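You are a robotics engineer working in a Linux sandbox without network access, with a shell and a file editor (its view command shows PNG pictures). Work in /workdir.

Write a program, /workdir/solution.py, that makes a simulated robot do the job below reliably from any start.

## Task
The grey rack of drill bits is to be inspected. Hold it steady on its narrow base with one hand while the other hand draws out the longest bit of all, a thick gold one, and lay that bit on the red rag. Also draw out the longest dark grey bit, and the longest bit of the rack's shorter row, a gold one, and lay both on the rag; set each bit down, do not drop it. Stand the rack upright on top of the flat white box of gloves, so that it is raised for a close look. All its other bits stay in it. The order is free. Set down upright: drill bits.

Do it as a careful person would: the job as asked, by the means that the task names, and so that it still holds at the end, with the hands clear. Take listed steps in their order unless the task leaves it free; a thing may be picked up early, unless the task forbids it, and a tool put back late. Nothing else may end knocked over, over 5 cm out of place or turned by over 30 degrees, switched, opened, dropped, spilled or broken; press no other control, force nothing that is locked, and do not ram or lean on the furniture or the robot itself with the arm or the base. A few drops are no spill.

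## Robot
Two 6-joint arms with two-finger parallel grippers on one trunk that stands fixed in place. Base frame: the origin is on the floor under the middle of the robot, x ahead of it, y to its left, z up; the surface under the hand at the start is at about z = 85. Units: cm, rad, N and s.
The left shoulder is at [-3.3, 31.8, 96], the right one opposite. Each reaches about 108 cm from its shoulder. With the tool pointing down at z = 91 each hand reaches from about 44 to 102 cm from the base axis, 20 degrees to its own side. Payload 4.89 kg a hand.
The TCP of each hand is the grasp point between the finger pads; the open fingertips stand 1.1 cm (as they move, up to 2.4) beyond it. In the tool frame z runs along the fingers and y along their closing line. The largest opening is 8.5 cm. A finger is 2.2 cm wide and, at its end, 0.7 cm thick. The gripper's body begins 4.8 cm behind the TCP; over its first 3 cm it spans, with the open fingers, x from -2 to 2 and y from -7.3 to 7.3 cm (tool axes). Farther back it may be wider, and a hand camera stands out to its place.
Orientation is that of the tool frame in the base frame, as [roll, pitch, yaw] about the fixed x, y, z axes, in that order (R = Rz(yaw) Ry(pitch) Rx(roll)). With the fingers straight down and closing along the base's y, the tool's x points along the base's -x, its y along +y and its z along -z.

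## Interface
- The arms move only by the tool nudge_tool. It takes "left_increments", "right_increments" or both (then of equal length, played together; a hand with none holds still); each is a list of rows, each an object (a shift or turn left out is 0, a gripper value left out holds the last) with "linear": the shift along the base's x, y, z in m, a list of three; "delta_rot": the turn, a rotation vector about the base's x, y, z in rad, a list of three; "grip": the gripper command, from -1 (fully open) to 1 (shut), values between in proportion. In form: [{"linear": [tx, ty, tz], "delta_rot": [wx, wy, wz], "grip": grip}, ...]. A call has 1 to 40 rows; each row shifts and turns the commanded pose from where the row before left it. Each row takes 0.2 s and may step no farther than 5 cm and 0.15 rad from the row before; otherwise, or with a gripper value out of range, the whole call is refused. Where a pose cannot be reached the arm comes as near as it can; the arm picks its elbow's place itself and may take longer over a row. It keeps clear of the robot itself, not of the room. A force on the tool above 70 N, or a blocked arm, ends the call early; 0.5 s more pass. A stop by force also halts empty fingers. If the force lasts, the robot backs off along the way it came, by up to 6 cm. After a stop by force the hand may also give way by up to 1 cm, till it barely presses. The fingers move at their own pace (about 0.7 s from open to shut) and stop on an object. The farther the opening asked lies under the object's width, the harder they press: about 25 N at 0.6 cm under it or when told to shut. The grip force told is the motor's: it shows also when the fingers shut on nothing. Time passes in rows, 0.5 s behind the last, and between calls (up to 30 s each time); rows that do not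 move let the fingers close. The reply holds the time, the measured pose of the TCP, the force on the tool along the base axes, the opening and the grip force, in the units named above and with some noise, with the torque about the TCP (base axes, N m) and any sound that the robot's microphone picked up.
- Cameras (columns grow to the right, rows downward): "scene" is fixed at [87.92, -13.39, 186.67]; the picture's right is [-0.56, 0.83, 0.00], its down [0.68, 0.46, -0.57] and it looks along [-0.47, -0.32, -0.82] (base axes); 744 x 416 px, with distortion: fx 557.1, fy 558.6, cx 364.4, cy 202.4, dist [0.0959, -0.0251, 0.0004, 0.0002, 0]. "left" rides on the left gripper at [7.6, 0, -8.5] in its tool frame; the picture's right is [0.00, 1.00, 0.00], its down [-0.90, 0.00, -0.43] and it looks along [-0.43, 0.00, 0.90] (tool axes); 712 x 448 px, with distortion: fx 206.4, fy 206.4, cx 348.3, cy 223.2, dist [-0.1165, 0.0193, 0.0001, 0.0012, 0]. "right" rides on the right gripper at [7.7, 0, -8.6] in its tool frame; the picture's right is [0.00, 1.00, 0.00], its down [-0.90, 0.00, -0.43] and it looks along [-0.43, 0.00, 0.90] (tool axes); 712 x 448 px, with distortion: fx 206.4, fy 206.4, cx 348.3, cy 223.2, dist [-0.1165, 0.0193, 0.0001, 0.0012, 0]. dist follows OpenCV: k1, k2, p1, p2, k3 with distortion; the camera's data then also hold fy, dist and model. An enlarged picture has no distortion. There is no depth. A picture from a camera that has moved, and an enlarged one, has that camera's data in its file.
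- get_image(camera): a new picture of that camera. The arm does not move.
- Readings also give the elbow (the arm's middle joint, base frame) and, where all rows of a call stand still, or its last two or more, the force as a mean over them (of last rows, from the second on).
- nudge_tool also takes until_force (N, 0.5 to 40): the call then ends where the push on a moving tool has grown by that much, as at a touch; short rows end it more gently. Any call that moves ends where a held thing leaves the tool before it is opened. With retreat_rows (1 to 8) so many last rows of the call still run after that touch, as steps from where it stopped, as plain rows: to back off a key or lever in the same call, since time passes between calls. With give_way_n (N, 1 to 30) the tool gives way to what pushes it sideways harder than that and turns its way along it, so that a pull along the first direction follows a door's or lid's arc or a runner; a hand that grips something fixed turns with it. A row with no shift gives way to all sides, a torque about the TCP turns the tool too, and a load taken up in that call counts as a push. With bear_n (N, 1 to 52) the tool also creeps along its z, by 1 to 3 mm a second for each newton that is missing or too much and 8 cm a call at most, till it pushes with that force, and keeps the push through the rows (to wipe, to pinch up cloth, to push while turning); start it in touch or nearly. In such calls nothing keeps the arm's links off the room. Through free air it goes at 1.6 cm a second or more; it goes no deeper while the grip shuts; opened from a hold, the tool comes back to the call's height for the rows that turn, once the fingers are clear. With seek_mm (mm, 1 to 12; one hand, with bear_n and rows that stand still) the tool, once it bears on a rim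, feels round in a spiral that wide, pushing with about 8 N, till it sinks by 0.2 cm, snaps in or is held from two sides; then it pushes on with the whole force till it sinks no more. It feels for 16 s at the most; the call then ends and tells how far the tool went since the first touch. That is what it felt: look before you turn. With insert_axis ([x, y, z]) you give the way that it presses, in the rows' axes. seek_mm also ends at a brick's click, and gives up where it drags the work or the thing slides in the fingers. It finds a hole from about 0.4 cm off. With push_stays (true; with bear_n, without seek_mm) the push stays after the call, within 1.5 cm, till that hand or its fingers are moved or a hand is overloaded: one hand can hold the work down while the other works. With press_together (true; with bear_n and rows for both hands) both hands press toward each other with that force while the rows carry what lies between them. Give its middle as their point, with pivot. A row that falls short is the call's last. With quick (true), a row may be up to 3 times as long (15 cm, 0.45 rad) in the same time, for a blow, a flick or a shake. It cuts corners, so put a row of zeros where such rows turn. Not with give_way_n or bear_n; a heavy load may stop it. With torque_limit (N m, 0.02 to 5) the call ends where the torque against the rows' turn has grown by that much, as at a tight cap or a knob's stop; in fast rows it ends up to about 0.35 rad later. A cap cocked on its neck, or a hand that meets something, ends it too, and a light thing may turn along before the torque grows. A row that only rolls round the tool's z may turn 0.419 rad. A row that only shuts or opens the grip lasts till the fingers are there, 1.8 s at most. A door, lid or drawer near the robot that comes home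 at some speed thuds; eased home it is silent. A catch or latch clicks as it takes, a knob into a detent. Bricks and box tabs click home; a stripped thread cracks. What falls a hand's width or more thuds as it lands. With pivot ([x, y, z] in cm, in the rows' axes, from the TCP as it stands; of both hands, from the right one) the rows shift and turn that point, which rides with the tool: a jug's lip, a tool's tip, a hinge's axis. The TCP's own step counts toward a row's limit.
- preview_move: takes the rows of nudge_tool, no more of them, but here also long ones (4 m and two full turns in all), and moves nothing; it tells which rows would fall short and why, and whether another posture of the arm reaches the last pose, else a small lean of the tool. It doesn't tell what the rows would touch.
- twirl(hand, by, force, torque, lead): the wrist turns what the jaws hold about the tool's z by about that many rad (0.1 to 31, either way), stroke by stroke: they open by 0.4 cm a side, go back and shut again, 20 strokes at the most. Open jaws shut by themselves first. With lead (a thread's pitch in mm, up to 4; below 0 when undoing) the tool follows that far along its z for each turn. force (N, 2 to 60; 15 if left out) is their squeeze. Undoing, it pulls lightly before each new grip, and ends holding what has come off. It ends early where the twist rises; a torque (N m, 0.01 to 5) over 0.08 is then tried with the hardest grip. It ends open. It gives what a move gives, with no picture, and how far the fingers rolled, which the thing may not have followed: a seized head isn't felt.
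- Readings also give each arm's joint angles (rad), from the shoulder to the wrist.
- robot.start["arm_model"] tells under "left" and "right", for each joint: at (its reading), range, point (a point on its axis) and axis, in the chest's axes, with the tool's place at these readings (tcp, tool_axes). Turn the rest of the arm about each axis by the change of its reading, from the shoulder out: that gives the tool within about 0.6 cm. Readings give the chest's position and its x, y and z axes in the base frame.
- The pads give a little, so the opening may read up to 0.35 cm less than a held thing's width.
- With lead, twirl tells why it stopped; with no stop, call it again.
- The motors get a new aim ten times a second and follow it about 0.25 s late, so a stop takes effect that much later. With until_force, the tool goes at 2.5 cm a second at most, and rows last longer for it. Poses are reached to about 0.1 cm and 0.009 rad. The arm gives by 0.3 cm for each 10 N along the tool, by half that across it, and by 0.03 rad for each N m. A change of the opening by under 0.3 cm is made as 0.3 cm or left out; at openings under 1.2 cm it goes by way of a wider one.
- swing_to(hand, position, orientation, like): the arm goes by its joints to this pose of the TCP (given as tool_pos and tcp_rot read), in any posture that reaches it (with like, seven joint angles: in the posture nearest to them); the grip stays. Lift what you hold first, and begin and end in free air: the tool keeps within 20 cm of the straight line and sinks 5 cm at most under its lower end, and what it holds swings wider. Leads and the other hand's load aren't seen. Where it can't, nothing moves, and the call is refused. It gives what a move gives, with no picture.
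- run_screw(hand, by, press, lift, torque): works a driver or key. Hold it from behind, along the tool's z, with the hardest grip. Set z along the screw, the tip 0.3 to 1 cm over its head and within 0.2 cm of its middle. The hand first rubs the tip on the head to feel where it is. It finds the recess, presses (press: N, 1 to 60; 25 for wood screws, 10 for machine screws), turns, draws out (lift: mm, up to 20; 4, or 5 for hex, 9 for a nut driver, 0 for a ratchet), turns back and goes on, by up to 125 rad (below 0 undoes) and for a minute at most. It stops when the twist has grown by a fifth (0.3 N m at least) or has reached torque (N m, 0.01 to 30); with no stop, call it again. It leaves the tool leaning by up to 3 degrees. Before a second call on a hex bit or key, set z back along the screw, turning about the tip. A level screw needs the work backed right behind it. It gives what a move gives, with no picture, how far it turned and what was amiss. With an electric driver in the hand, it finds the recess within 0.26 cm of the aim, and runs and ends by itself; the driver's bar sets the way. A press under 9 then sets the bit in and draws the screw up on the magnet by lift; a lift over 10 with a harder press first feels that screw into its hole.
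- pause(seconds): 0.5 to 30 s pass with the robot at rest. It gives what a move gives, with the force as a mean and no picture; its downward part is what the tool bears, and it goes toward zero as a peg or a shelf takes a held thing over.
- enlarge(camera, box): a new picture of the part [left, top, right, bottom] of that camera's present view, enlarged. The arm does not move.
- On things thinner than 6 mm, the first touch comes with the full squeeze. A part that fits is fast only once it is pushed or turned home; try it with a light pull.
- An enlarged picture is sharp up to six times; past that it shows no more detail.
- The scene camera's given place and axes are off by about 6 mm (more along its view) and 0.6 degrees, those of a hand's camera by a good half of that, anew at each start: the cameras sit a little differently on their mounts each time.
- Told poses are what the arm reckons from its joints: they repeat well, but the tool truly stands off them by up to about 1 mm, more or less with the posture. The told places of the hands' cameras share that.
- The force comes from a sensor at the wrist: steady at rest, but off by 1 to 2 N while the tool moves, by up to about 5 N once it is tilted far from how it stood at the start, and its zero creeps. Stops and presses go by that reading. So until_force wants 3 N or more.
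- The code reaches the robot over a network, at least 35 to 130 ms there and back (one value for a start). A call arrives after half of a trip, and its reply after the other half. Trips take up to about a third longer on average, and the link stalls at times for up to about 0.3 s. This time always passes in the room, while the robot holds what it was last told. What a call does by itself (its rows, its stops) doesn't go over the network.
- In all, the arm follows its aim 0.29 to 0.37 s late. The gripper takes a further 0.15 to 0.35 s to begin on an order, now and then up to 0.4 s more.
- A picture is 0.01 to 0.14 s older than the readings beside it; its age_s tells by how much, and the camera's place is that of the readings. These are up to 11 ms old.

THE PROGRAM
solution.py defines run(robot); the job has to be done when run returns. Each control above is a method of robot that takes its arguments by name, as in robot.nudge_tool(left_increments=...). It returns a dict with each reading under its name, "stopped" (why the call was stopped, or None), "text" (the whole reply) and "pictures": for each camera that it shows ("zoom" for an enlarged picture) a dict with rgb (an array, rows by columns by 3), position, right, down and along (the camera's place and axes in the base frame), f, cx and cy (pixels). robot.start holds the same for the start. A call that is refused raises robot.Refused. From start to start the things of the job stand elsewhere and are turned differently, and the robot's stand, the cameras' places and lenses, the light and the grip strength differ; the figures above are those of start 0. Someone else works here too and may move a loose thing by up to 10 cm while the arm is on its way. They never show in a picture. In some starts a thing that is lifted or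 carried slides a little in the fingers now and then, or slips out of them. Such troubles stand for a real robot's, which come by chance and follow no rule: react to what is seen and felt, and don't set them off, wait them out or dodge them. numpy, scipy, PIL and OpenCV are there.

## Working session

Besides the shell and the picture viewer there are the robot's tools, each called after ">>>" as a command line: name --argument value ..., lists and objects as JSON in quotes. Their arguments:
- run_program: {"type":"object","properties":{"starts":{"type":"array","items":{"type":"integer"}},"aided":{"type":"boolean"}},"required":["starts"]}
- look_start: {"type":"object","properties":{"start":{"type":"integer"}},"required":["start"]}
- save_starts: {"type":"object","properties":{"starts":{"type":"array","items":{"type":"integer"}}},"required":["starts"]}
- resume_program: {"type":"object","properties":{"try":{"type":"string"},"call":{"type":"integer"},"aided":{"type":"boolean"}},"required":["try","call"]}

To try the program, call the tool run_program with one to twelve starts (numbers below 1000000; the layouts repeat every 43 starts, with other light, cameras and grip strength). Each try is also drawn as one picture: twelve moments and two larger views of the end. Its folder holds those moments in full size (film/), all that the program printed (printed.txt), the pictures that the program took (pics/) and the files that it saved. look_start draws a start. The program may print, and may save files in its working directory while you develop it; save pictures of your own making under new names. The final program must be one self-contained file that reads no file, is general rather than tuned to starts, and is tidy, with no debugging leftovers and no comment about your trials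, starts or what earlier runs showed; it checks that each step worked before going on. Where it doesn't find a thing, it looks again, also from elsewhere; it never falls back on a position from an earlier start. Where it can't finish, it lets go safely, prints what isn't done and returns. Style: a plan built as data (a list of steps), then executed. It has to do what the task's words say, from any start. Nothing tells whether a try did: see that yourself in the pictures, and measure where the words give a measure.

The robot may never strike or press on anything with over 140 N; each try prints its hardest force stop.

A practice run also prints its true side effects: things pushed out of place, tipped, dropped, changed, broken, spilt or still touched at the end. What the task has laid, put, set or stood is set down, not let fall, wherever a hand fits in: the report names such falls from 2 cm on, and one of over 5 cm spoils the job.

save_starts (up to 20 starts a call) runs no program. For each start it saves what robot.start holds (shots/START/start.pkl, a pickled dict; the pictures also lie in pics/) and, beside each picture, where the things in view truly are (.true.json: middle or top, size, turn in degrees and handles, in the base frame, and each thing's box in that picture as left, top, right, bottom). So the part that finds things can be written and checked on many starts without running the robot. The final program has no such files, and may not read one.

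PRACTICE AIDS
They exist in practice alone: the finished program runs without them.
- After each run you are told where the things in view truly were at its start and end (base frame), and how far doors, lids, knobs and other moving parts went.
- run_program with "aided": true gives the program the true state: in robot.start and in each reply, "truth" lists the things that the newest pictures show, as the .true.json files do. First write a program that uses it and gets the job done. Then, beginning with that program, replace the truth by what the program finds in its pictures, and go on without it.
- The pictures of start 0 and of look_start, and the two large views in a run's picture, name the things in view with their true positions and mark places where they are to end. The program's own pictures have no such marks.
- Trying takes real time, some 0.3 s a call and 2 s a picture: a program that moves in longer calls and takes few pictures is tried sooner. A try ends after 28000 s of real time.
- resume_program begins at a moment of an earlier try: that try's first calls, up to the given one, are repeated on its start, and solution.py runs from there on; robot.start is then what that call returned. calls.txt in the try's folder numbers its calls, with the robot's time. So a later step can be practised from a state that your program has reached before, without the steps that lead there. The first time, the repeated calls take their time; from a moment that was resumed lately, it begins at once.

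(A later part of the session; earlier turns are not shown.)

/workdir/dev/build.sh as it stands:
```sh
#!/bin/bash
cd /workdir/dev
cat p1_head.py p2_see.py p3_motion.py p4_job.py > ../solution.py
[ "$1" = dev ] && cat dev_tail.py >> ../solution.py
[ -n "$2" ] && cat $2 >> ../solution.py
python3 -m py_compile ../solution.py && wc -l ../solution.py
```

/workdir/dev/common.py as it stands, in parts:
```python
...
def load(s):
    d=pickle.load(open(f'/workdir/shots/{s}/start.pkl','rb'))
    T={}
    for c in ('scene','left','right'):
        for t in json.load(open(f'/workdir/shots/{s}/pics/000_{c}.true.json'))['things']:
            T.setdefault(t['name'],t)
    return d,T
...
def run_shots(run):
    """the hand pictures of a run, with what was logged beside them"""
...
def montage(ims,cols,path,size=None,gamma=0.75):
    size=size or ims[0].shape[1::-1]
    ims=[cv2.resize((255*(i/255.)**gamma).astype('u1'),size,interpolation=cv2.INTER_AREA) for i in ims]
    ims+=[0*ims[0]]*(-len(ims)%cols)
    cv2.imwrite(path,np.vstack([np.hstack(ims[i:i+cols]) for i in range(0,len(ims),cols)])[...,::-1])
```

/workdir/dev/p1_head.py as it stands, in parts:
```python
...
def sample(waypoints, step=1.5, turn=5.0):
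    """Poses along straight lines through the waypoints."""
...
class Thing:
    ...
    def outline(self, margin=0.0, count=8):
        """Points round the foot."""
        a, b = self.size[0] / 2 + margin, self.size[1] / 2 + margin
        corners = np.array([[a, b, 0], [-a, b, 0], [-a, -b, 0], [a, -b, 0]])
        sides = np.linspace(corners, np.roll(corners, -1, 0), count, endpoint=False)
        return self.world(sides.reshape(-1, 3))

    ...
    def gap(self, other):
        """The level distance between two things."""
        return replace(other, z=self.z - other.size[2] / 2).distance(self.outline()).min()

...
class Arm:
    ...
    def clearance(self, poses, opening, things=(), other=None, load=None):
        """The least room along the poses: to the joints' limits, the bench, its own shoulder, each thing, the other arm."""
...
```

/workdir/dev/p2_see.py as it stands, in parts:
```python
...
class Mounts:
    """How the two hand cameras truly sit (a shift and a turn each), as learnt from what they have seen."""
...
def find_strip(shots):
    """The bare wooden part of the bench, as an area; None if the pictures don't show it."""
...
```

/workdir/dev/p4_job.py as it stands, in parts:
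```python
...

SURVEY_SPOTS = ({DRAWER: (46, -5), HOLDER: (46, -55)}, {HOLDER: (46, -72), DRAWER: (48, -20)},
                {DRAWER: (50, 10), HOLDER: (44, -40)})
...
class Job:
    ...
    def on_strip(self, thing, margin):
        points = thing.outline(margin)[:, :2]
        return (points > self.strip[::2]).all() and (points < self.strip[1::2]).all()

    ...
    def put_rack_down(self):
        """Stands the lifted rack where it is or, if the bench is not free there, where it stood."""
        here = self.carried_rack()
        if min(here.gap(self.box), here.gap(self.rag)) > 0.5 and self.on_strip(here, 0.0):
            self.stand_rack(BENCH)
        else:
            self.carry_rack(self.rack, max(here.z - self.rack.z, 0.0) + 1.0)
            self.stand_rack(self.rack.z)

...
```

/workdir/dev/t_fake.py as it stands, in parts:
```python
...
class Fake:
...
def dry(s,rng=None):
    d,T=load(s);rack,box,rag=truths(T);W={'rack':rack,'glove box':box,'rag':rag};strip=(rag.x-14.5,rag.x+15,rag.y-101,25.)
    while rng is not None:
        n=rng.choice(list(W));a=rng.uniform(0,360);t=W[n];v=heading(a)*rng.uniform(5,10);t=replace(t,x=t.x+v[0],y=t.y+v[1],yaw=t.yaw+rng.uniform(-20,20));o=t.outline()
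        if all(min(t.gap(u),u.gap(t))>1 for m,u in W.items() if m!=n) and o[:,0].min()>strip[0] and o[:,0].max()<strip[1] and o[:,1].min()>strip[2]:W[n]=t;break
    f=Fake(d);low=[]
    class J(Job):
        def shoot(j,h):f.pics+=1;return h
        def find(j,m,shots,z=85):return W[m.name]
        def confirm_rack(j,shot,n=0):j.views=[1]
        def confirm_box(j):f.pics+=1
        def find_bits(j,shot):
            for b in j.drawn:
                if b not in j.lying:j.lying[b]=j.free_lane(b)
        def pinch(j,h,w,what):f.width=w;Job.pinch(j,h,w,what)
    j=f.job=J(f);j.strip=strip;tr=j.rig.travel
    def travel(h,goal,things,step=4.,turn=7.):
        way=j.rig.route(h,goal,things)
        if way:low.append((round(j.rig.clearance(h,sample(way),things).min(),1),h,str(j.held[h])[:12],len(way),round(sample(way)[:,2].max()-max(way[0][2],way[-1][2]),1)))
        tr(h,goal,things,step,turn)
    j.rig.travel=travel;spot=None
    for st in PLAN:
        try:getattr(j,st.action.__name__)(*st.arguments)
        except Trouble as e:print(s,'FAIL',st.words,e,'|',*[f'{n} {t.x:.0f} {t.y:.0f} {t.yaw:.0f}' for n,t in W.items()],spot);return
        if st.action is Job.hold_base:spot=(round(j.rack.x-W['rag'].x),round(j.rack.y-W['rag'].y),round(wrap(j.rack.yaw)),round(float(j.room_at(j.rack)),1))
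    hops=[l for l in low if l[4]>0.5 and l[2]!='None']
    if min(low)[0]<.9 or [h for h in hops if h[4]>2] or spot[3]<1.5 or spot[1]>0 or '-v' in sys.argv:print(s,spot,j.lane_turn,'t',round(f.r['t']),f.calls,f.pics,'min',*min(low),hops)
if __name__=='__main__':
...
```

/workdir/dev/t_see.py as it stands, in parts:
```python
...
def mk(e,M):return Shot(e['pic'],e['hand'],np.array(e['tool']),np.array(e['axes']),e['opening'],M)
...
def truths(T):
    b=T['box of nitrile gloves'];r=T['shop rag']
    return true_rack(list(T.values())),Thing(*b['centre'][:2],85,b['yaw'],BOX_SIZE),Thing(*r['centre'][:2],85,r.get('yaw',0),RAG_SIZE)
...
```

```bash
cd /workdir/dev; sed -i 's/{HOLDER: (46, -72), DRAWER: (48, -20)}/{HOLDER: (46, -72), DRAWER: (42, -12)}/' p4_job.py
python3 - <<'E'
s=open('t_fake.py').read()
s=s.replace("if way:low.append((round(j.rig.clearance(h,sample(way),things).min(),1),h,str(j.held[h])[:12],len(way),round(sample(way)[:,2].max()-max(way[0][2],way[-1][2]),1)))",
"""if way:
            g=j.rig.clearance(h,sample(way),things);k=int(g.argmin());names=['slack','fore','hand','load','self']+[str(tuple(np.round(t.size,1).tolist())) for t in things]+['other']
            ends=[round(float(j.rig.clearance(h,w[None],things)[k]),1) for w in (way[0],way[-1])]
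            low.append((round(g.min(),1),h,str(j.held[h])[:12],len(way),round(sample(way)[:,2].max()-max(way[0][2],way[-1][2]),1),names[k],ends,cur[0]))""")
s=s.replace("f=Fake(d);low=[]","f=Fake(d);low=[];cur=['']").replace("        try:getattr(j,st","        cur[0]=st.action.__name__\n        try:getattr(j,st")
s=s.replace("'min',*min(low),hops)","'min',*min(low),[tuple(map(str,h[1:5])) for h in hops if h[4]>2])")
open('t_fake.py','w').write(s)
E
python3 t_fake.py 0
```

```text
0 (0, -21, -70, 3.0) 225 t 220 90 21 min 0.8 right None 2 0.0 slack [0.8, 9.3] bring_rack []
2 (0, -21, -70, 3.0) 225 t 214 90 21 min 0.4 left None 2 0.0 slack [6.2, 0.4] move_bit []
6 (0, -21, -70, 3.0) 225 t 213 90 21 min -1.1 right lid 2 0.0 (60, 300, 6) [-1.1, 8.6] bring_rack []
8 (0, -17, -70, 1.4) 225 t 219 91 21 min -2.6 right lid 2 0.0 (60, 300, 6) [-2.6, 8.6] bring_rack []
10 (-2, -21, -60, 3.0) 225 t 214 90 21 min 0.4 right None 2 0.0 slack [0.4, 9.3] survey []
14 (-2, -17, -50, 1.4) 225 t 224 94 21 min 1.6 right lid 2 0.0 load [1.6, 1.6] bring_rack [('left', "Bit(name='lo", '4', '2.6')]
18 (0, -21, -70, 3.0) 225 t 214 90 21 min 0.6 right lid 2 0.0 (60, 300, 6) [0.6, 8.6] bring_rack []
26 (-2, -21, -60, 3.0) 225 t 215 90 21 min 0.3 left None 2 0.0 slack [6.2, 0.3] move_bit []
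29 (0, -21, -70, 3.0) 225 t 213 90 21 min -0.8 right lid 2 0.0 (60, 300, 6) [-0.8, 8.6] bring_rack []
33 (-2, -21, -60, 3.0) 225 t 214 90 21 min 0.2 left None 2 0.0 slack [6.2, 0.2] move_bit []
38 (0, -21, -70, 3.0) 225 t 217 91 21 min 0.3 right None 2 0.0 slack [0.3, 9.3] survey []
40 (-2, -21, -60, 3.0) 225 t 212 90 21 min 0.3 left None 2 0.0 slack [6.2, 0.3] move_bit []
42 (-2, -21, -60, 3.0) 225 t 212 90 21 min 0.5 right lid 2 0.0 (60, 300, 6) [0.5, 10.0] bring_rack []
1.592706851627907
```

```bash
cd /workdir/dev; ls /workdir/runs | tr '\n' ' '; ./r <<'E'
from t_see import *
for s in (6,8,29,18,42):
    d,T=load(s);rack,box,rag=truths(T);print(s,rack,rag.x, rack.outline()[:,0].max())
E
cat t_see.py common.py | head -120
```

```text
004_start0 005_start0 006_start0 007_start0 008_start0 009_start1 009_start5 010_start1 010_start5 011_start10 011_start2 011_start3 011_start4 011_start6 011_start7 011_start8 011_start9 012_start11 012_start12 012_start13 012_start14 012_start15 012_start16 012_start17 012_start18 012_start19 012_start20 013_start21 013_start22 013_start23 013_start24 013_start25 013_start26 013_start27 013_start28 013_start29 013_start30 013_start31 013_start32 014_start119 014_start163 014_start207 014_start251 014_start295 014_start32 014_start339 014_start383 014_start427 014_start471 015_start125 015_start14 015_start23 015_start66 6 Thing(x=np.float64(56.59095824192075), y=np.float64(-42.2838803908795), z=85.0, yaw=np.float64(-150.91058066141613), size=(13.6, 8.2, 17.6)) 48.3 64.52653342826447
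8 Thing(x=np.float64(53.18254007877792), y=np.float64(-44.621938127221746), z=85.0, yaw=np.float64(-23.86231782725622), size=(13.6, 8.2, 17.6)) 43.3 61.05989238754927
29 Thing(x=np.float64(56.706941774230714), y=np.float64(-39.40175424797617), z=85.0, yaw=np.float64(-174.117697142514), size=(13.6, 8.2, 17.6)) 48.3 63.891326215197466
18 Thing(x=np.float64(57.58571265327379), y=np.float64(-41.786545746711184), z=85.0, yaw=np.float64(-82.5399781022141), size=(13.6, 8.2, 17.6)) 48.3 62.533882787441115
42 Thing(x=np.float64(55.09136272207025), y=np.float64(-31.663122735333722), z=85.0, yaw=np.float64(36.207280815360015), size=(13.6, 8.2, 17.6)) 48.3 63.000086102712125
from common import *
import sys,time
exec(open('p1_head.py').read()+open('p2_see.py').read())
np.set_printoptions(precision=2,suppress=True,linewidth=170)
BITXY={'10':(-5.036,-.495),'9.5':(-3.6,-.495),'9':(-2.211,-.495),'8.7':(-.864,-.495),'8.5':(.443,-.495),'8':(1.729,-.495),'7.5':(2.969,-.495),'7.2':(4.164,-.495),'7':(5.322,-.495),'6.8':(-5.198,-2.7),'6.4':(-2.987,-2.7),'6':(-1.917,-2.7),'5.8':(-.869,-2.7),'5.5':(.125,-2.7),'5.2':(1.123,-2.7),'5':(2.073,-2.7),'4.8':(3.038,-2.7),'4.5':(3.944,-2.7),'4.2':(4.841,-2.7),'4':(5.695,-2.7)}
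def true_rack(things):
    T={t['name']:t for t in things}
    if 'drill index' not in T:return None
    r=T['drill index'];A=[(0,0)];B=[r['centre'][:2]];r0=Thing(*r['centre'][:2],r['foot_top_z'][0],r['yaw'],RACK_SIZE)
    for n,t in T.items():
        if 'bit' in n and np.hypot(*(r0.local(t['centre'])[:2]-BITXY[n.split()[0]]))<.3 and t['tilt']<2:A.append(BITXY[n.split()[0]]);B.append(t['centre'][:2])
    A=np.c_[A,np.zeros(len(A))]
    f=least_squares(lambda v:np.r_[(Thing(v[0],v[1],0,v[2],0).world(A)[:,:2]-B).ravel()/.03,(v[2]-r['yaw'])/.3],[r0.x,r0.y,r0.yaw])
    return Thing(f.x[0],f.x[1],r0.z,f.x[2],RACK_SIZE)
def mk(e,M):return Shot(e['pic'],e['hand'],np.array(e['tool']),np.array(e['axes']),e['opening'],M)
def start_shot(d,h,M):return Shot(d['pictures'][h],h,np.array(d[h+'_tool_pos']),Rotation.from_euler('xyz',d[h+'_tcp_rot']).as_matrix(),d[h+'_grip_width'],M)
def overlay(shot,shape,thing,k=1,im=None,col=(255,0,255)):
    if im is None:
        im=cv2.resize(shot.picture['rgb'],None,fx=k,fy=k,interpolation=cv2.INTER_CUBIC);m=cv2.resize(shot.free,im.shape[1::-1])
        im[m<.5]=im[m<.5]//2+np.array([0,0,50],'u1')
    for p in shot.pixels(thing.world(shape.points[shape.visible(thing.local(shot.origin))])):
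        if np.abs(p).max()<3000:cv2.circle(im,tuple(((p+.5)*k-.5).round().astype(int).tolist()),1,col,-1)
    return im
def truths(T):
    b=T['box of nitrile gloves'];r=T['shop rag']
    return true_rack(list(T.values())),Thing(*b['centre'][:2],85,b['yaw'],BOX_SIZE),Thing(*r['centre'][:2],85,r.get('yaw',0),RAG_SIZE)
def err(a,b,period=360):return np.r_[b.local(a.foot)[:2],wrap(a.yaw-b.yaw,period)]
import pickle, json, glob, os, numpy as np, cv2
def load(s):
    d=pickle.load(open(f'/workdir/shots/{s}/start.pkl','rb'))
    T={}
    for c in ('scene','left','right'):
        for t in json.load(open(f'/workdir/shots/{s}/pics/000_{c}.true.json'))['things']:
            T.setdefault(t['name'],t)
    return d,T
def starts():
    return sorted(int(os.path.basename(p)) for p in glob.glob('/workdir/shots/*'))
def proj(c,P):
    d=np.asarray(P,float)-c['position'];z=d@c['along'];x=d@c['right']/z;y=d@c['down']/z
    if 'dist' in c:
        k1,k2,p1,p2,k3=c['dist'];r=x*x+y*y;g=1+k1*r+k2*r*r+k3*r**3
        x,y=x*g+2*p1*x*y+p2*(r+2*x*x),y*g+p1*(r+2*y*y)+2*p2*x*y
    return c['cx']+c['f']*x,c['cy']+c.get('fy',c['f'])*y
def run_shots(run):
    """the hand pictures of a run, with what was logged beside them"""
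    D='/workdir/runs/'+run; log=json.load(open(D+'/log.json')); out=[]
    files=[f for f in sorted(glob.glob(D+'/pics/*.png')) if not os.path.basename(f).startswith('000')]
    i=0
    for e in log:
        while i<len(files):
            c=json.load(open(files[i][:-3]+'json')); i+=1
            if np.abs(np.array(c['position'])-e['pos']).max()<0.011:
                c={k:np.array(v) if isinstance(v,list) else v for k,v in c.items()}
                c['rgb']=cv2.imread(files[i-1])[...,::-1].copy(); out.append(dict(e,pic=c,file=files[i-1])); break
    return out
def montage(ims,cols,path,size=None,gamma=0.75):
    size=size or ims[0].shape[1::-1]
    ims=[cv2.resize((255*(i/255.)**gamma).astype('u1'),size,interpolation=cv2.INTER_AREA) for i in ims]
    ims+=[0*ims[0]]*(-len(ims)%cols)
    cv2.imwrite(path,np.vstack([np.hstack(ims[i:i+cols]) for i in range(0,len(ims),cols)])[...,::-1])
```

```bash
cd /workdir/dev; ./r <<'E'
from t_see import *
ims=[]
for r in ('011_start8','011_start6','013_start29'):
    S=run_shots(r); M=Mounts(); sh=[mk(e,M) for e in S[:2]]
    d,T=load(int(r.split('start')[1])%43);rack,box,rag=truths(T)
    print(r,find_strip(sh),rag.x,rack.outline()[:,0].max())
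    ims+=[s.picture['rgb'] for s in sh]
montage(ims[:4],2,'out/z.png')
E
```

```text
011_start8 (np.float64(29.5), np.float64(58.5), np.float64(-121.0), np.float64(25.0)) 43.3 61.05989238754927
011_start6 (np.float64(34.0), np.float64(63.0), np.float64(-121.0), np.float64(25.0)) 48.3 64.52653342826447
013_start29 (np.float64(34.0), np.float64(64.0), np.float64(-121.0), np.float64(25.0)) 48.3 63.891326215197466
```

View /workdir/dev/out/z.png

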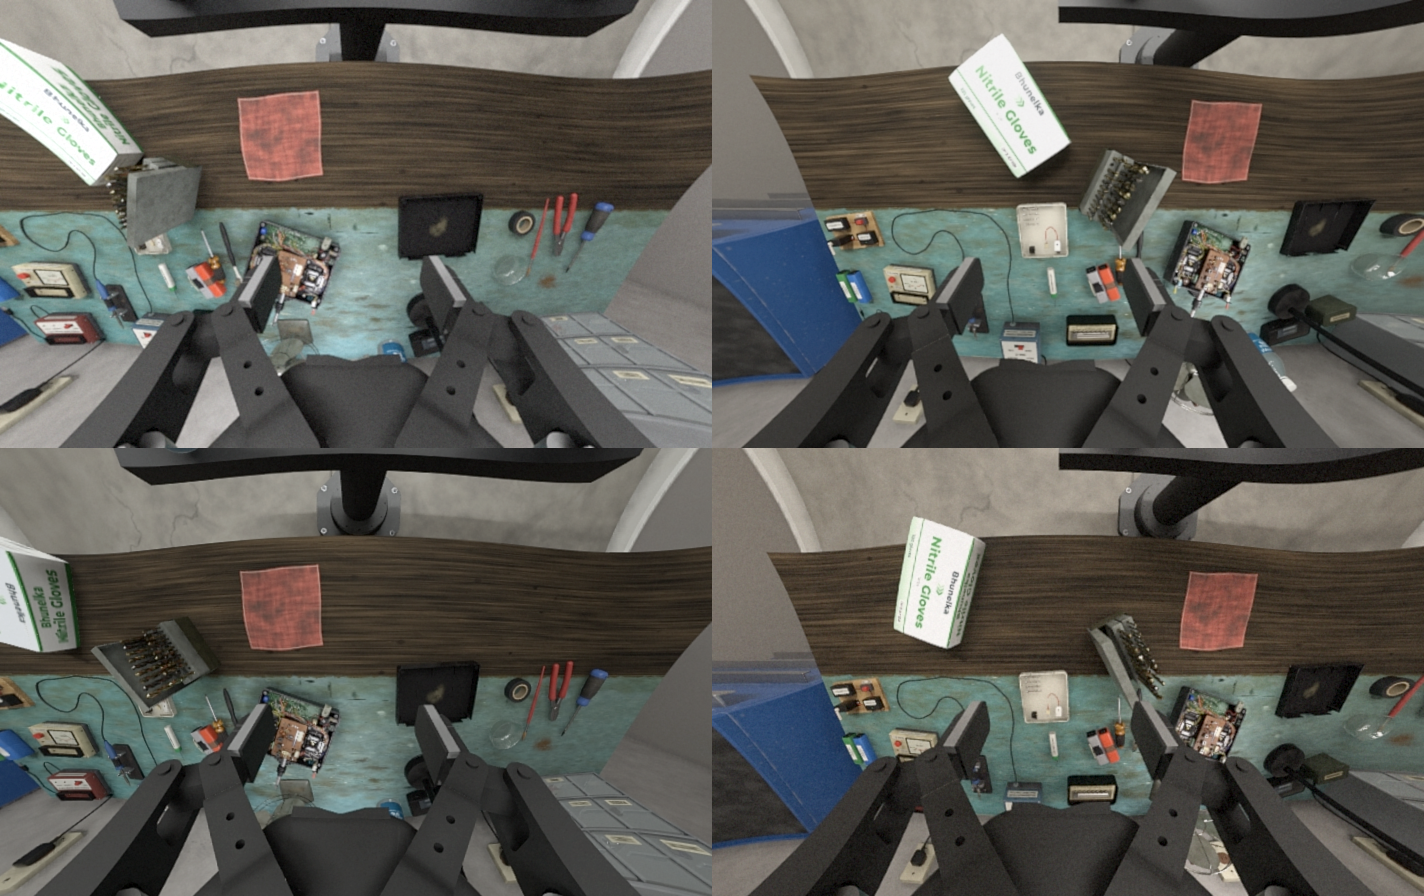

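```bash
cd /workdir/dev; python3 - <<'E'
s=open('p4_job.py').read()
s=s.replace("        if min(here.gap(self.box), here.gap(self.rag)) > 0.5 and self.on_strip(here, 0.0):","        if min(here.gap(self.box), here.gap(self.rag)) > 0.5:")
open('p4_job.py','w').write(s)
E
./build.sh dev
```

```text
1251 ../solution.py
```

>>> run_program --starts '[295,6,8,29,33,14]' --aided true

```text
start 295: the program ran to its end; ended at 263 s after 115 calls; force stops 0; side effects: none; picture: runs/016_start295/film.png
truly, at the start (base frame, cm): drill index middle [43.1, -59.2, 93.2], turned 28.0 degrees; 10 mm drill bit middle [38.9, -62.0, 95.7], turned 112.0 degrees; shop rag middle [43.3, -19.2, 85.1], its own corners [[34.4, -11.0, 85.1], [35.0, -27.7, 85.2], [51.7, -27.2, 85.1], [51.1, -10.5, 85.2]], 100% lying open; 9.5 mm drill bit middle [40.2, -61.4, 95.5], turned 149.0 degrees; 6.8 mm drill bit middle [39.8, -64.0, 93.6], turned 28.0 degrees; box of nitrile gloves middle [39.0, -91.0, 88.3], turned -40.0 degrees; 8.5 mm drill bit middle [43.7, -59.5, 95.1], turned -100.0 degrees; 8.7 mm drill bit middle [42.6, -60.1, 95.1], turned -137.0 degrees; 9 mm drill bit middle [41.4, -60.7, 95.3], turned -174.0 degrees; 8 mm drill bit middle [44.9, -58.9, 94.8], turned -63.0 degrees; 7.5 mm drill bit middle [46.0, -58.3, 94.6], turned -26.0 degrees; 7.2 mm drill bit middle [47.0, -57.7, 94.5], turned 11.0 degrees; 7 mm drill bit middle [48.0, -57.2, 94.4], turned 48.0 degrees; 5.8 mm drill bit middle [43.6, -62.0, 93.2], turned 176.0 degrees; 5.5 mm drill bit middle [44.5, -61.5, 93.1], turned -147.0 degrees; 6 mm drill bit middle [42.7, -62.5, 93.3], turned 139.0 degrees
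truly, at the end (base frame, cm): drill index middle [38.9, -91.1, 99.8], turned -40.0 degrees; 10 mm drill bit middle [43.0, -19.5, 85.6], turned 136.0 degrees; shop rag middle [43.3, -19.2, 85.1], its own corners [[34.4, -11.0, 85.1], [35.0, -27.7, 85.2], [51.7, -27.2, 85.1], [51.1, -10.5, 85.2]], 100% lying open; 9.5 mm drill bit middle [45.9, -21.6, 85.5], turned 136.0 degrees; 6.8 mm drill bit middle [41.3, -17.0, 85.4], turned -46.0 degrees; box of nitrile gloves middle [39.0, -91.0, 88.3], turned -39.0 degrees; insulating tape middle [62.0, 38.0, 85.9], turned -90.0 degrees; cover screw middle [58.7, -61.3, 85.4], turned 3.0 degrees; cover screw middle [59.9, -61.2, 85.4], turned 3.0 degrees; 9 mm drill bit middle [36.9, -90.0, 101.9], turned 118.0 degrees; cover screw middle [61.1, -61.2, 85.4], turned 3.0 degrees; cover screw middle [62.3, -61.1, 85.4], turned 3.0 degrees; 8.7 mm drill bit middle [38.0, -90.9, 101.7], turned 155.0 degrees; spares tray middle [64.0, -58.5, 85.7], turned -87.0 degrees; new battery lead middle [64.8, -56.8, 85.4]; 8.5 mm drill bit middle [39.0, -91.7, 101.7], turned -168.0 degrees
truly, parts that move: tester button slides from 0 (shut) to 3 (open) mm: -0 at the start, -0 to -0 on the way, -0 at the end
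Done.

start 6: the program ran to its end; ended at 257 s after 111 calls; force stops 0; side effects: none; picture: runs/016_start6/film.png
truly, at the start (base frame, cm): drill index middle [56.6, -42.3, 93.2], turned -151.0 degrees; 10 mm drill bit middle [60.7, -39.4, 95.7], turned -67.0 degrees; shop rag middle [48.3, -19.2, 85.1], its own corners [[39.4, -11.0, 85.1], [40.0, -27.7, 85.2], [56.7, -27.2, 85.1], [56.1, -10.5, 85.2]], 100% lying open; 9.5 mm drill bit middle [59.5, -40.1, 95.5], turned -30.0 degrees; 6.8 mm drill bit middle [59.8, -37.4, 93.6], turned -151.0 degrees; box of nitrile gloves middle [43.4, -78.9, 88.3], turned -22.0 degrees; 7 mm drill bit middle [51.7, -44.4, 94.4], turned -131.0 degrees; 7.2 mm drill bit middle [52.7, -43.9, 94.5], turned -168.0 degrees; 4 mm drill bit middle [50.3, -42.7, 92.4], turned -104.0 degrees; 7.5 mm drill bit middle [53.8, -43.3, 94.6], turned 155.0 degrees; 4.2 mm drill bit middle [51.1, -42.3, 92.5], turned -141.0 degrees; 4.5 mm drill bit middle [51.8, -41.8, 92.6], turned -178.0 degrees; 8 mm drill bit middle [54.8, -42.7, 94.8], turned 118.0 degrees; 4.8 mm drill bit middle [52.6, -41.4, 92.8], turned 145.0 degrees; 8.5 mm drill bit middle [56.0, -42.1, 95.1], turned 81.0 degrees; 5 mm drill bit middle [53.5, -40.9, 92.8], turned 108.0 degrees
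truly, at the end (base frame, cm): drill index middle [43.3, -79.2, 99.8], turned -22.0 degrees; 10 mm drill bit middle [48.1, -19.6, 85.6], turned 137.0 degrees; shop rag middle [48.3, -19.2, 85.1], its own corners [[39.4, -11.0, 85.1], [40.0, -27.7, 85.2], [56.7, -27.2, 85.1], [56.1, -10.5, 85.2]], 100% lying open; 9.5 mm drill bit middle [50.3, -21.7, 85.5], turned 136.0 degrees; 6.8 mm drill bit middle [45.8, -17.1, 85.4], turned -44.0 degrees; box of nitrile gloves middle [43.4, -78.9, 88.3], turned -22.0 degrees; 9 mm drill bit middle [41.1, -78.8, 101.9], turned 136.0 degrees; 8.7 mm drill bit middle [42.4, -79.3, 101.7], turned 173.0 degrees; 8.5 mm drill bit middle [43.6, -79.8, 101.7], turned -150.0 degrees; 8 mm drill bit middle [44.8, -80.3, 101.4], turned -113.0 degrees; 7.5 mm drill bit middle [45.9, -80.7, 101.2], turned -76.0 degrees; 7.2 mm drill bit middle [47.0, -81.2, 101.1], turned -39.0 degrees; 7 mm drill bit middle [48.1, -81.6, 101.0], turned -2.0 degrees; 6.4 mm drill bit middle [39.6, -80.5, 100.1], turned 52.0 degrees; 6 mm drill bit middle [40.6, -80.9, 99.9], turned 89.0 degrees; 5.2 mm drill bit middle [43.4, -82.1, 99.5], turned -160.0 degrees
truly, parts that move: receiver switch slides from 0 (shut) to 10 (open) mm: 0 at the start, 0 to 0 on the way, 0 at the end
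Done.

start 8: the program ran to its end; ended at 264 s after 115 calls; force stops 0; side effects: none; picture: runs/016_start8/film.png
truly, at the start (base frame, cm): drill index middle [53.2, -44.6, 93.2], turned -24.0 degrees; 10 mm drill bit middle [48.4, -43.1, 95.7], turned 60.0 degrees; shop rag middle [43.3, -19.2, 85.1], its own corners [[34.4, -11.0, 85.1], [35.0, -27.7, 85.2], [51.7, -27.2, 85.1], [51.1, -10.5, 85.2]], 100% lying open; 9.5 mm drill bit middle [49.7, -43.6, 95.5], turned 97.0 degrees; 6.8 mm drill bit middle [47.3, -45.0, 93.6], turned -24.0 degrees; box of nitrile gloves middle [38.9, -63.4, 88.3], turned 33.0 degrees; 9 mm drill bit middle [50.9, -44.2, 95.3], turned 134.0 degrees; 8.7 mm drill bit middle [52.2, -44.7, 95.1], turned 171.0 degrees; 6.4 mm drill bit middle [49.4, -45.9, 93.5], turned 50.0 degrees; 8.5 mm drill bit middle [53.4, -45.3, 95.1], turned -152.0 degrees; 6 mm drill bit middle [50.3, -46.3, 93.3], turned 87.0 degrees; 8 mm drill bit middle [54.6, -45.8, 94.8], turned -115.0 degrees; 5.8 mm drill bit middle [51.3, -46.7, 93.2], turned 124.0 degrees; 5.5 mm drill bit middle [52.2, -47.1, 93.1], turned 161.0 degrees; 7.5 mm drill bit middle [55.7, -46.3, 94.6], turned -78.0 degrees; 5.2 mm drill bit middle [53.1, -47.5, 92.9], turned -162.0 degrees
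truly, at the end (base frame, cm): drill index middle [39.1, -63.2, 99.8], turned -148.0 degrees; 10 mm drill bit middle [43.6, -19.2, 85.6], turned 137.0 degrees; shop rag middle [43.3, -19.2, 85.1], its own corners [[34.4, -11.0, 85.1], [35.0, -27.7, 85.2], [51.7, -27.2, 85.1], [51.1, -10.5, 85.2]], 100% lying open; 9.5 mm drill bit middle [45.9, -21.5, 85.5], turned 137.0 degrees; 6.8 mm drill bit middle [41.4, -16.9, 85.4], turned -44.0 degrees; box of nitrile gloves middle [38.9, -63.4, 88.3], turned 33.0 degrees; 9 mm drill bit middle [40.8, -61.6, 101.8], turned 10.0 degrees; 8.7 mm drill bit middle [39.6, -62.4, 101.7], turned 47.0 degrees; 8.5 mm drill bit middle [38.5, -63.1, 101.6], turned 84.0 degrees; 6.4 mm drill bit middle [40.2, -59.4, 100.0], turned -74.0 degrees; 6 mm drill bit middle [39.3, -59.9, 99.8], turned -37.0 degrees; 8 mm drill bit middle [37.4, -63.8, 101.4], turned 121.0 degrees; 5.8 mm drill bit middle [38.4, -60.5, 99.8], turned 0.0 degrees; 7.5 mm drill bit middle [36.4, -64.4, 101.2], turned 158.0 degrees; 5.5 mm drill bit middle [37.6, -61.0, 99.6], turned 37.0 degrees; 5.2 mm drill bit middle [36.8, -61.6, 99.5], turned 74.0 degrees
Trouble with 'lay the longest bit on the rag': the left hand fell short of its aim
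Done.

start 29: the program ran to its end; ended at 254 s after 111 calls; force stops 0; side effects: none; picture: runs/016_start29/film.png
truly, at the start (base frame, cm): drill index middle [56.7, -39.4, 93.2], turned -174.0 degrees; 10 mm drill bit middle [61.7, -38.4, 95.7], turned -90.0 degrees; shop rag middle [48.3, -19.2, 85.1], its own corners [[39.4, -11.0, 85.1], [40.0, -27.7, 85.2], [56.7, -27.2, 85.1], [56.1, -10.5, 85.2]], 100% lying open; 9.5 mm drill bit middle [60.2, -38.5, 95.5], turned -53.0 degrees; 6.8 mm drill bit middle [61.6, -36.2, 93.6], turned -174.0 degrees; box of nitrile gloves middle [44.2, -68.1, 88.3], turned -38.0 degrees; 7 mm drill bit middle [51.4, -39.5, 94.4], turned -154.0 degrees; 7.2 mm drill bit middle [52.5, -39.3, 94.5], turned 169.0 degrees; 7.5 mm drill bit middle [53.7, -39.2, 94.6], turned 132.0 degrees; 8 mm drill bit middle [54.9, -39.1, 94.8], turned 95.0 degrees; 8.5 mm drill bit middle [56.2, -39.0, 95.1], turned 58.0 degrees; 8.7 mm drill bit middle [57.5, -38.8, 95.1], turned 21.0 degrees; 9 mm drill bit middle [58.9, -38.7, 95.3], turned -16.0 degrees; 4 mm drill bit middle [50.8, -37.3, 92.4], turned -127.0 degrees; 4.2 mm drill bit middle [51.6, -37.2, 92.5], turned -164.0 degrees; 4.5 mm drill bit middle [52.5, -37.1, 92.6], turned 159.0 degrees
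truly, at the end (base frame, cm): drill index middle [44.0, -68.4, 99.8], turned -38.0 degrees; 10 mm drill bit middle [48.4, -19.9, 85.6], turned 138.0 degrees; shop rag middle [48.3, -19.2, 85.1], its own corners [[39.4, -11.0, 85.1], [40.0, -27.7, 85.2], [56.7, -27.2, 85.1], [56.1, -10.5, 85.2]], 100% lying open; 9.5 mm drill bit middle [50.6, -21.9, 85.5], turned 135.0 degrees; 6.8 mm drill bit middle [45.9, -17.6, 85.4], turned -43.0 degrees; box of nitrile gloves middle [44.2, -68.1, 88.3], turned -38.0 degrees; 9 mm drill bit middle [42.0, -67.4, 101.9], turned 120.0 degrees; 8.7 mm drill bit middle [43.0, -68.2, 101.7], turned 157.0 degrees; 8.5 mm drill bit middle [44.1, -69.0, 101.7], turned -166.0 degrees; 8 mm drill bit middle [45.1, -69.8, 101.4], turned -129.0 degrees; 7.5 mm drill bit middle [46.0, -70.5, 101.2], turned -92.0 degrees; 6.4 mm drill bit middle [40.0, -68.6, 100.1], turned 36.0 degrees; 7.2 mm drill bit middle [47.0, -71.3, 101.1], turned -55.0 degrees; 6 mm drill bit middle [40.8, -69.3, 99.9], turned 73.0 degrees; 5.8 mm drill bit middle [41.7, -69.9, 99.8], turned 110.0 degrees; 7 mm drill bit middle [47.9, -72.0, 101.0], turned -18.0 degrees
Done.

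start 33: the program ran to its end; ended at 248 s after 111 calls; force stops 0; side effects: none; picture: runs/016_start33/film.png
truly, at the start (base frame, cm): drill index middle [51.4, -39.0, 93.2], turned 1.0 degrees; 10 mm drill bit middle [46.4, -39.6, 95.7], turned 85.0 degrees; shop rag middle [53.3, -19.2, 85.1], its own corners [[44.4, -11.0, 85.1], [45.0, -27.7, 85.2], [61.7, -27.2, 85.1], [61.1, -10.5, 85.2]], 100% lying open; 9.5 mm drill bit middle [47.8, -39.6, 95.5], turned 122.0 degrees; 6.8 mm drill bit middle [46.2, -41.8, 93.6], turned 1.0 degrees; box of nitrile gloves middle [59.1, -80.7, 88.3], turned 98.0 degrees; 9 mm drill bit middle [49.2, -39.6, 95.3], turned 159.0 degrees; 8.7 mm drill bit middle [50.5, -39.5, 95.1], turned -164.0 degrees; 8.5 mm drill bit middle [51.8, -39.5, 95.1], turned -127.0 degrees; 6.4 mm drill bit middle [48.5, -41.8, 93.5], turned 75.0 degrees; 6 mm drill bit middle [49.5, -41.7, 93.3], turned 112.0 degrees; 5.8 mm drill bit middle [50.6, -41.7, 93.2], turned 149.0 degrees; 8 mm drill bit middle [53.1, -39.5, 94.8], turned -90.0 degrees; 5.5 mm drill bit middle [51.6, -41.7, 93.1], turned -174.0 degrees; 7.5 mm drill bit middle [54.4, -39.4, 94.6], turned -53.0 degrees; 5.2 mm drill bit middle [52.6, -41.7, 92.9], turned -137.0 degrees
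truly, at the end (base frame, cm): drill index middle [59.0, -80.8, 99.8], turned -82.0 degrees; 10 mm drill bit middle [53.5, -19.2, 85.6], turned 137.0 degrees; shop rag middle [53.3, -19.2, 85.1], its own corners [[44.4, -11.0, 85.1], [45.0, -27.7, 85.2], [61.7, -27.2, 85.1], [61.1, -10.5, 85.2]], 100% lying open; 9.5 mm drill bit middle [55.8, -21.3, 85.5], turned 136.0 degrees; 6.8 mm drill bit middle [51.0, -16.9, 85.4], turned -45.0 degrees; box of nitrile gloves middle [59.1, -80.7, 88.3], turned 98.0 degrees; 9 mm drill bit middle [58.2, -78.7, 101.8], turned 76.0 degrees; 6.4 mm drill bit middle [55.9, -78.2, 100.0], turned -8.0 degrees; 6 mm drill bit middle [56.1, -79.2, 99.8], turned 29.0 degrees; 8.7 mm drill bit middle [58.4, -80.0, 101.7], turned 113.0 degrees; 5.8 mm drill bit middle [56.2, -80.3, 99.8], turned 66.0 degrees; 8.5 mm drill bit middle [58.6, -81.3, 101.6], turned 150.0 degrees; 5.5 mm drill bit middle [56.4, -81.3, 99.6], turned 103.0 degrees; 8 mm drill bit middle [58.8, -82.6, 101.4], turned -173.0 degrees; 5.2 mm drill bit middle [56.5, -82.3, 99.5], turned 140.0 degrees; 5 mm drill bit middle [56.6, -83.2, 99.4], turned 177.0 degrees
truly, parts that move: receiver switch slides from 0 (shut) to 10 (open) mm: 0 at the start, 0 to 0 on the way, 0 at the end
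Done.

start 14: the program ran to its end; ended at 263 s after 111 calls; force stops 0; side effects: none; picture: runs/016_start14/film.png
truly, at the start (base frame, cm): drill index middle [45.7, -39.9, 93.2], turned 103.0 degrees; 10 mm drill bit middle [47.3, -44.8, 95.7], turned -173.0 degrees; shop rag middle [48.3, -19.2, 85.1], its own corners [[39.4, -11.0, 85.1], [40.0, -27.7, 85.2], [56.7, -27.2, 85.1], [56.1, -10.5, 85.2]], 100% lying open; 9.5 mm drill bit middle [47.0, -43.4, 95.5], turned -136.0 degrees; 6.8 mm drill bit middle [49.5, -44.4, 93.6], turned 103.0 degrees; box of nitrile gloves middle [49.2, -63.9, 88.3], turned 90.0 degrees; 9 mm drill bit middle [46.7, -42.0, 95.3], turned -99.0 degrees; 8.7 mm drill bit middle [46.4, -40.7, 95.1], turned -62.0 degrees; 8.5 mm drill bit middle [46.1, -39.4, 95.1], turned -25.0 degrees; 8 mm drill bit middle [45.8, -38.2, 94.8], turned 12.0 degrees; 6.4 mm drill bit middle [49.0, -42.3, 93.5], turned 177.0 degrees; 6 mm drill bit middle [48.8, -41.2, 93.3], turned -146.0 degrees; 7.5 mm drill bit middle [45.5, -37.0, 94.6], turned 49.0 degrees; 5.8 mm drill bit middle [48.5, -40.2, 93.2], turned -109.0 degrees; 7.2 mm drill bit middle [45.3, -35.8, 94.5], turned 86.0 degrees; 5.5 mm drill bit middle [48.3, -39.2, 93.1], turned -72.0 degrees
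truly, at the end (base frame, cm): drill index middle [49.2, -64.3, 99.8], turned -90.0 degrees; 10 mm drill bit middle [47.9, -19.6, 85.6], turned 136.0 degrees; shop rag middle [48.3, -19.2, 85.1], its own corners [[39.4, -11.0, 85.1], [40.0, -27.7, 85.2], [56.7, -27.2, 85.1], [56.1, -10.5, 85.2]], 100% lying open; 9.5 mm drill bit middle [50.2, -21.9, 85.5], turned 136.0 degrees; 6.8 mm drill bit middle [45.6, -17.2, 85.4], turned -44.0 degrees; box of nitrile gloves middle [49.2, -63.9, 88.3], turned 90.0 degrees; 9 mm drill bit middle [48.7, -62.1, 101.8], turned 68.0 degrees; 8.7 mm drill bit middle [48.7, -63.4, 101.7], turned 105.0 degrees; 8.5 mm drill bit middle [48.7, -64.8, 101.6], turned 142.0 degrees; 6.4 mm drill bit middle [46.5, -61.3, 100.0], turned -16.0 degrees; 6 mm drill bit middle [46.5, -62.4, 99.8], turned 21.0 degrees; 8 mm drill bit middle [48.7, -66.0, 101.4], turned 179.0 degrees; 5.8 mm drill bit middle [46.5, -63.4, 99.8], turned 58.0 degrees; 7.5 mm drill bit middle [48.7, -67.3, 101.2], turned -144.0 degrees; 5.5 mm drill bit middle [46.5, -64.4, 99.6], turned 95.0 degrees; 5.2 mm drill bit middle [46.5, -65.4, 99.5], turned 132.0 degrees
Done.
```

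```bash
cd /workdir/runs; grep -n -B14 -A22 'fell short\|!!' 016_start8/log.txt | cut -c1-220 | head -90; sed -n 1,200p 016_start8/calls.txt | sed -n 28,42p | cut -c1-250
```

```text
28 63.7 s nudge_tool
29 67.6 s nudge_tool
30 69.7 s nudge_tool
31 74.6 s nudge_tool
32 74.7 s get_image
33 77.2 s nudge_tool
34 80.9 s nudge_tool
35 82.0 s nudge_tool
36 82.1 s get_image
37 84.5 s nudge_tool
38 87.4 s nudge_tool
39 88.8 s nudge_tool
40 92.1 s nudge_tool
41 94.3 s nudge_tool
42 96.2 s nudge_tool
```

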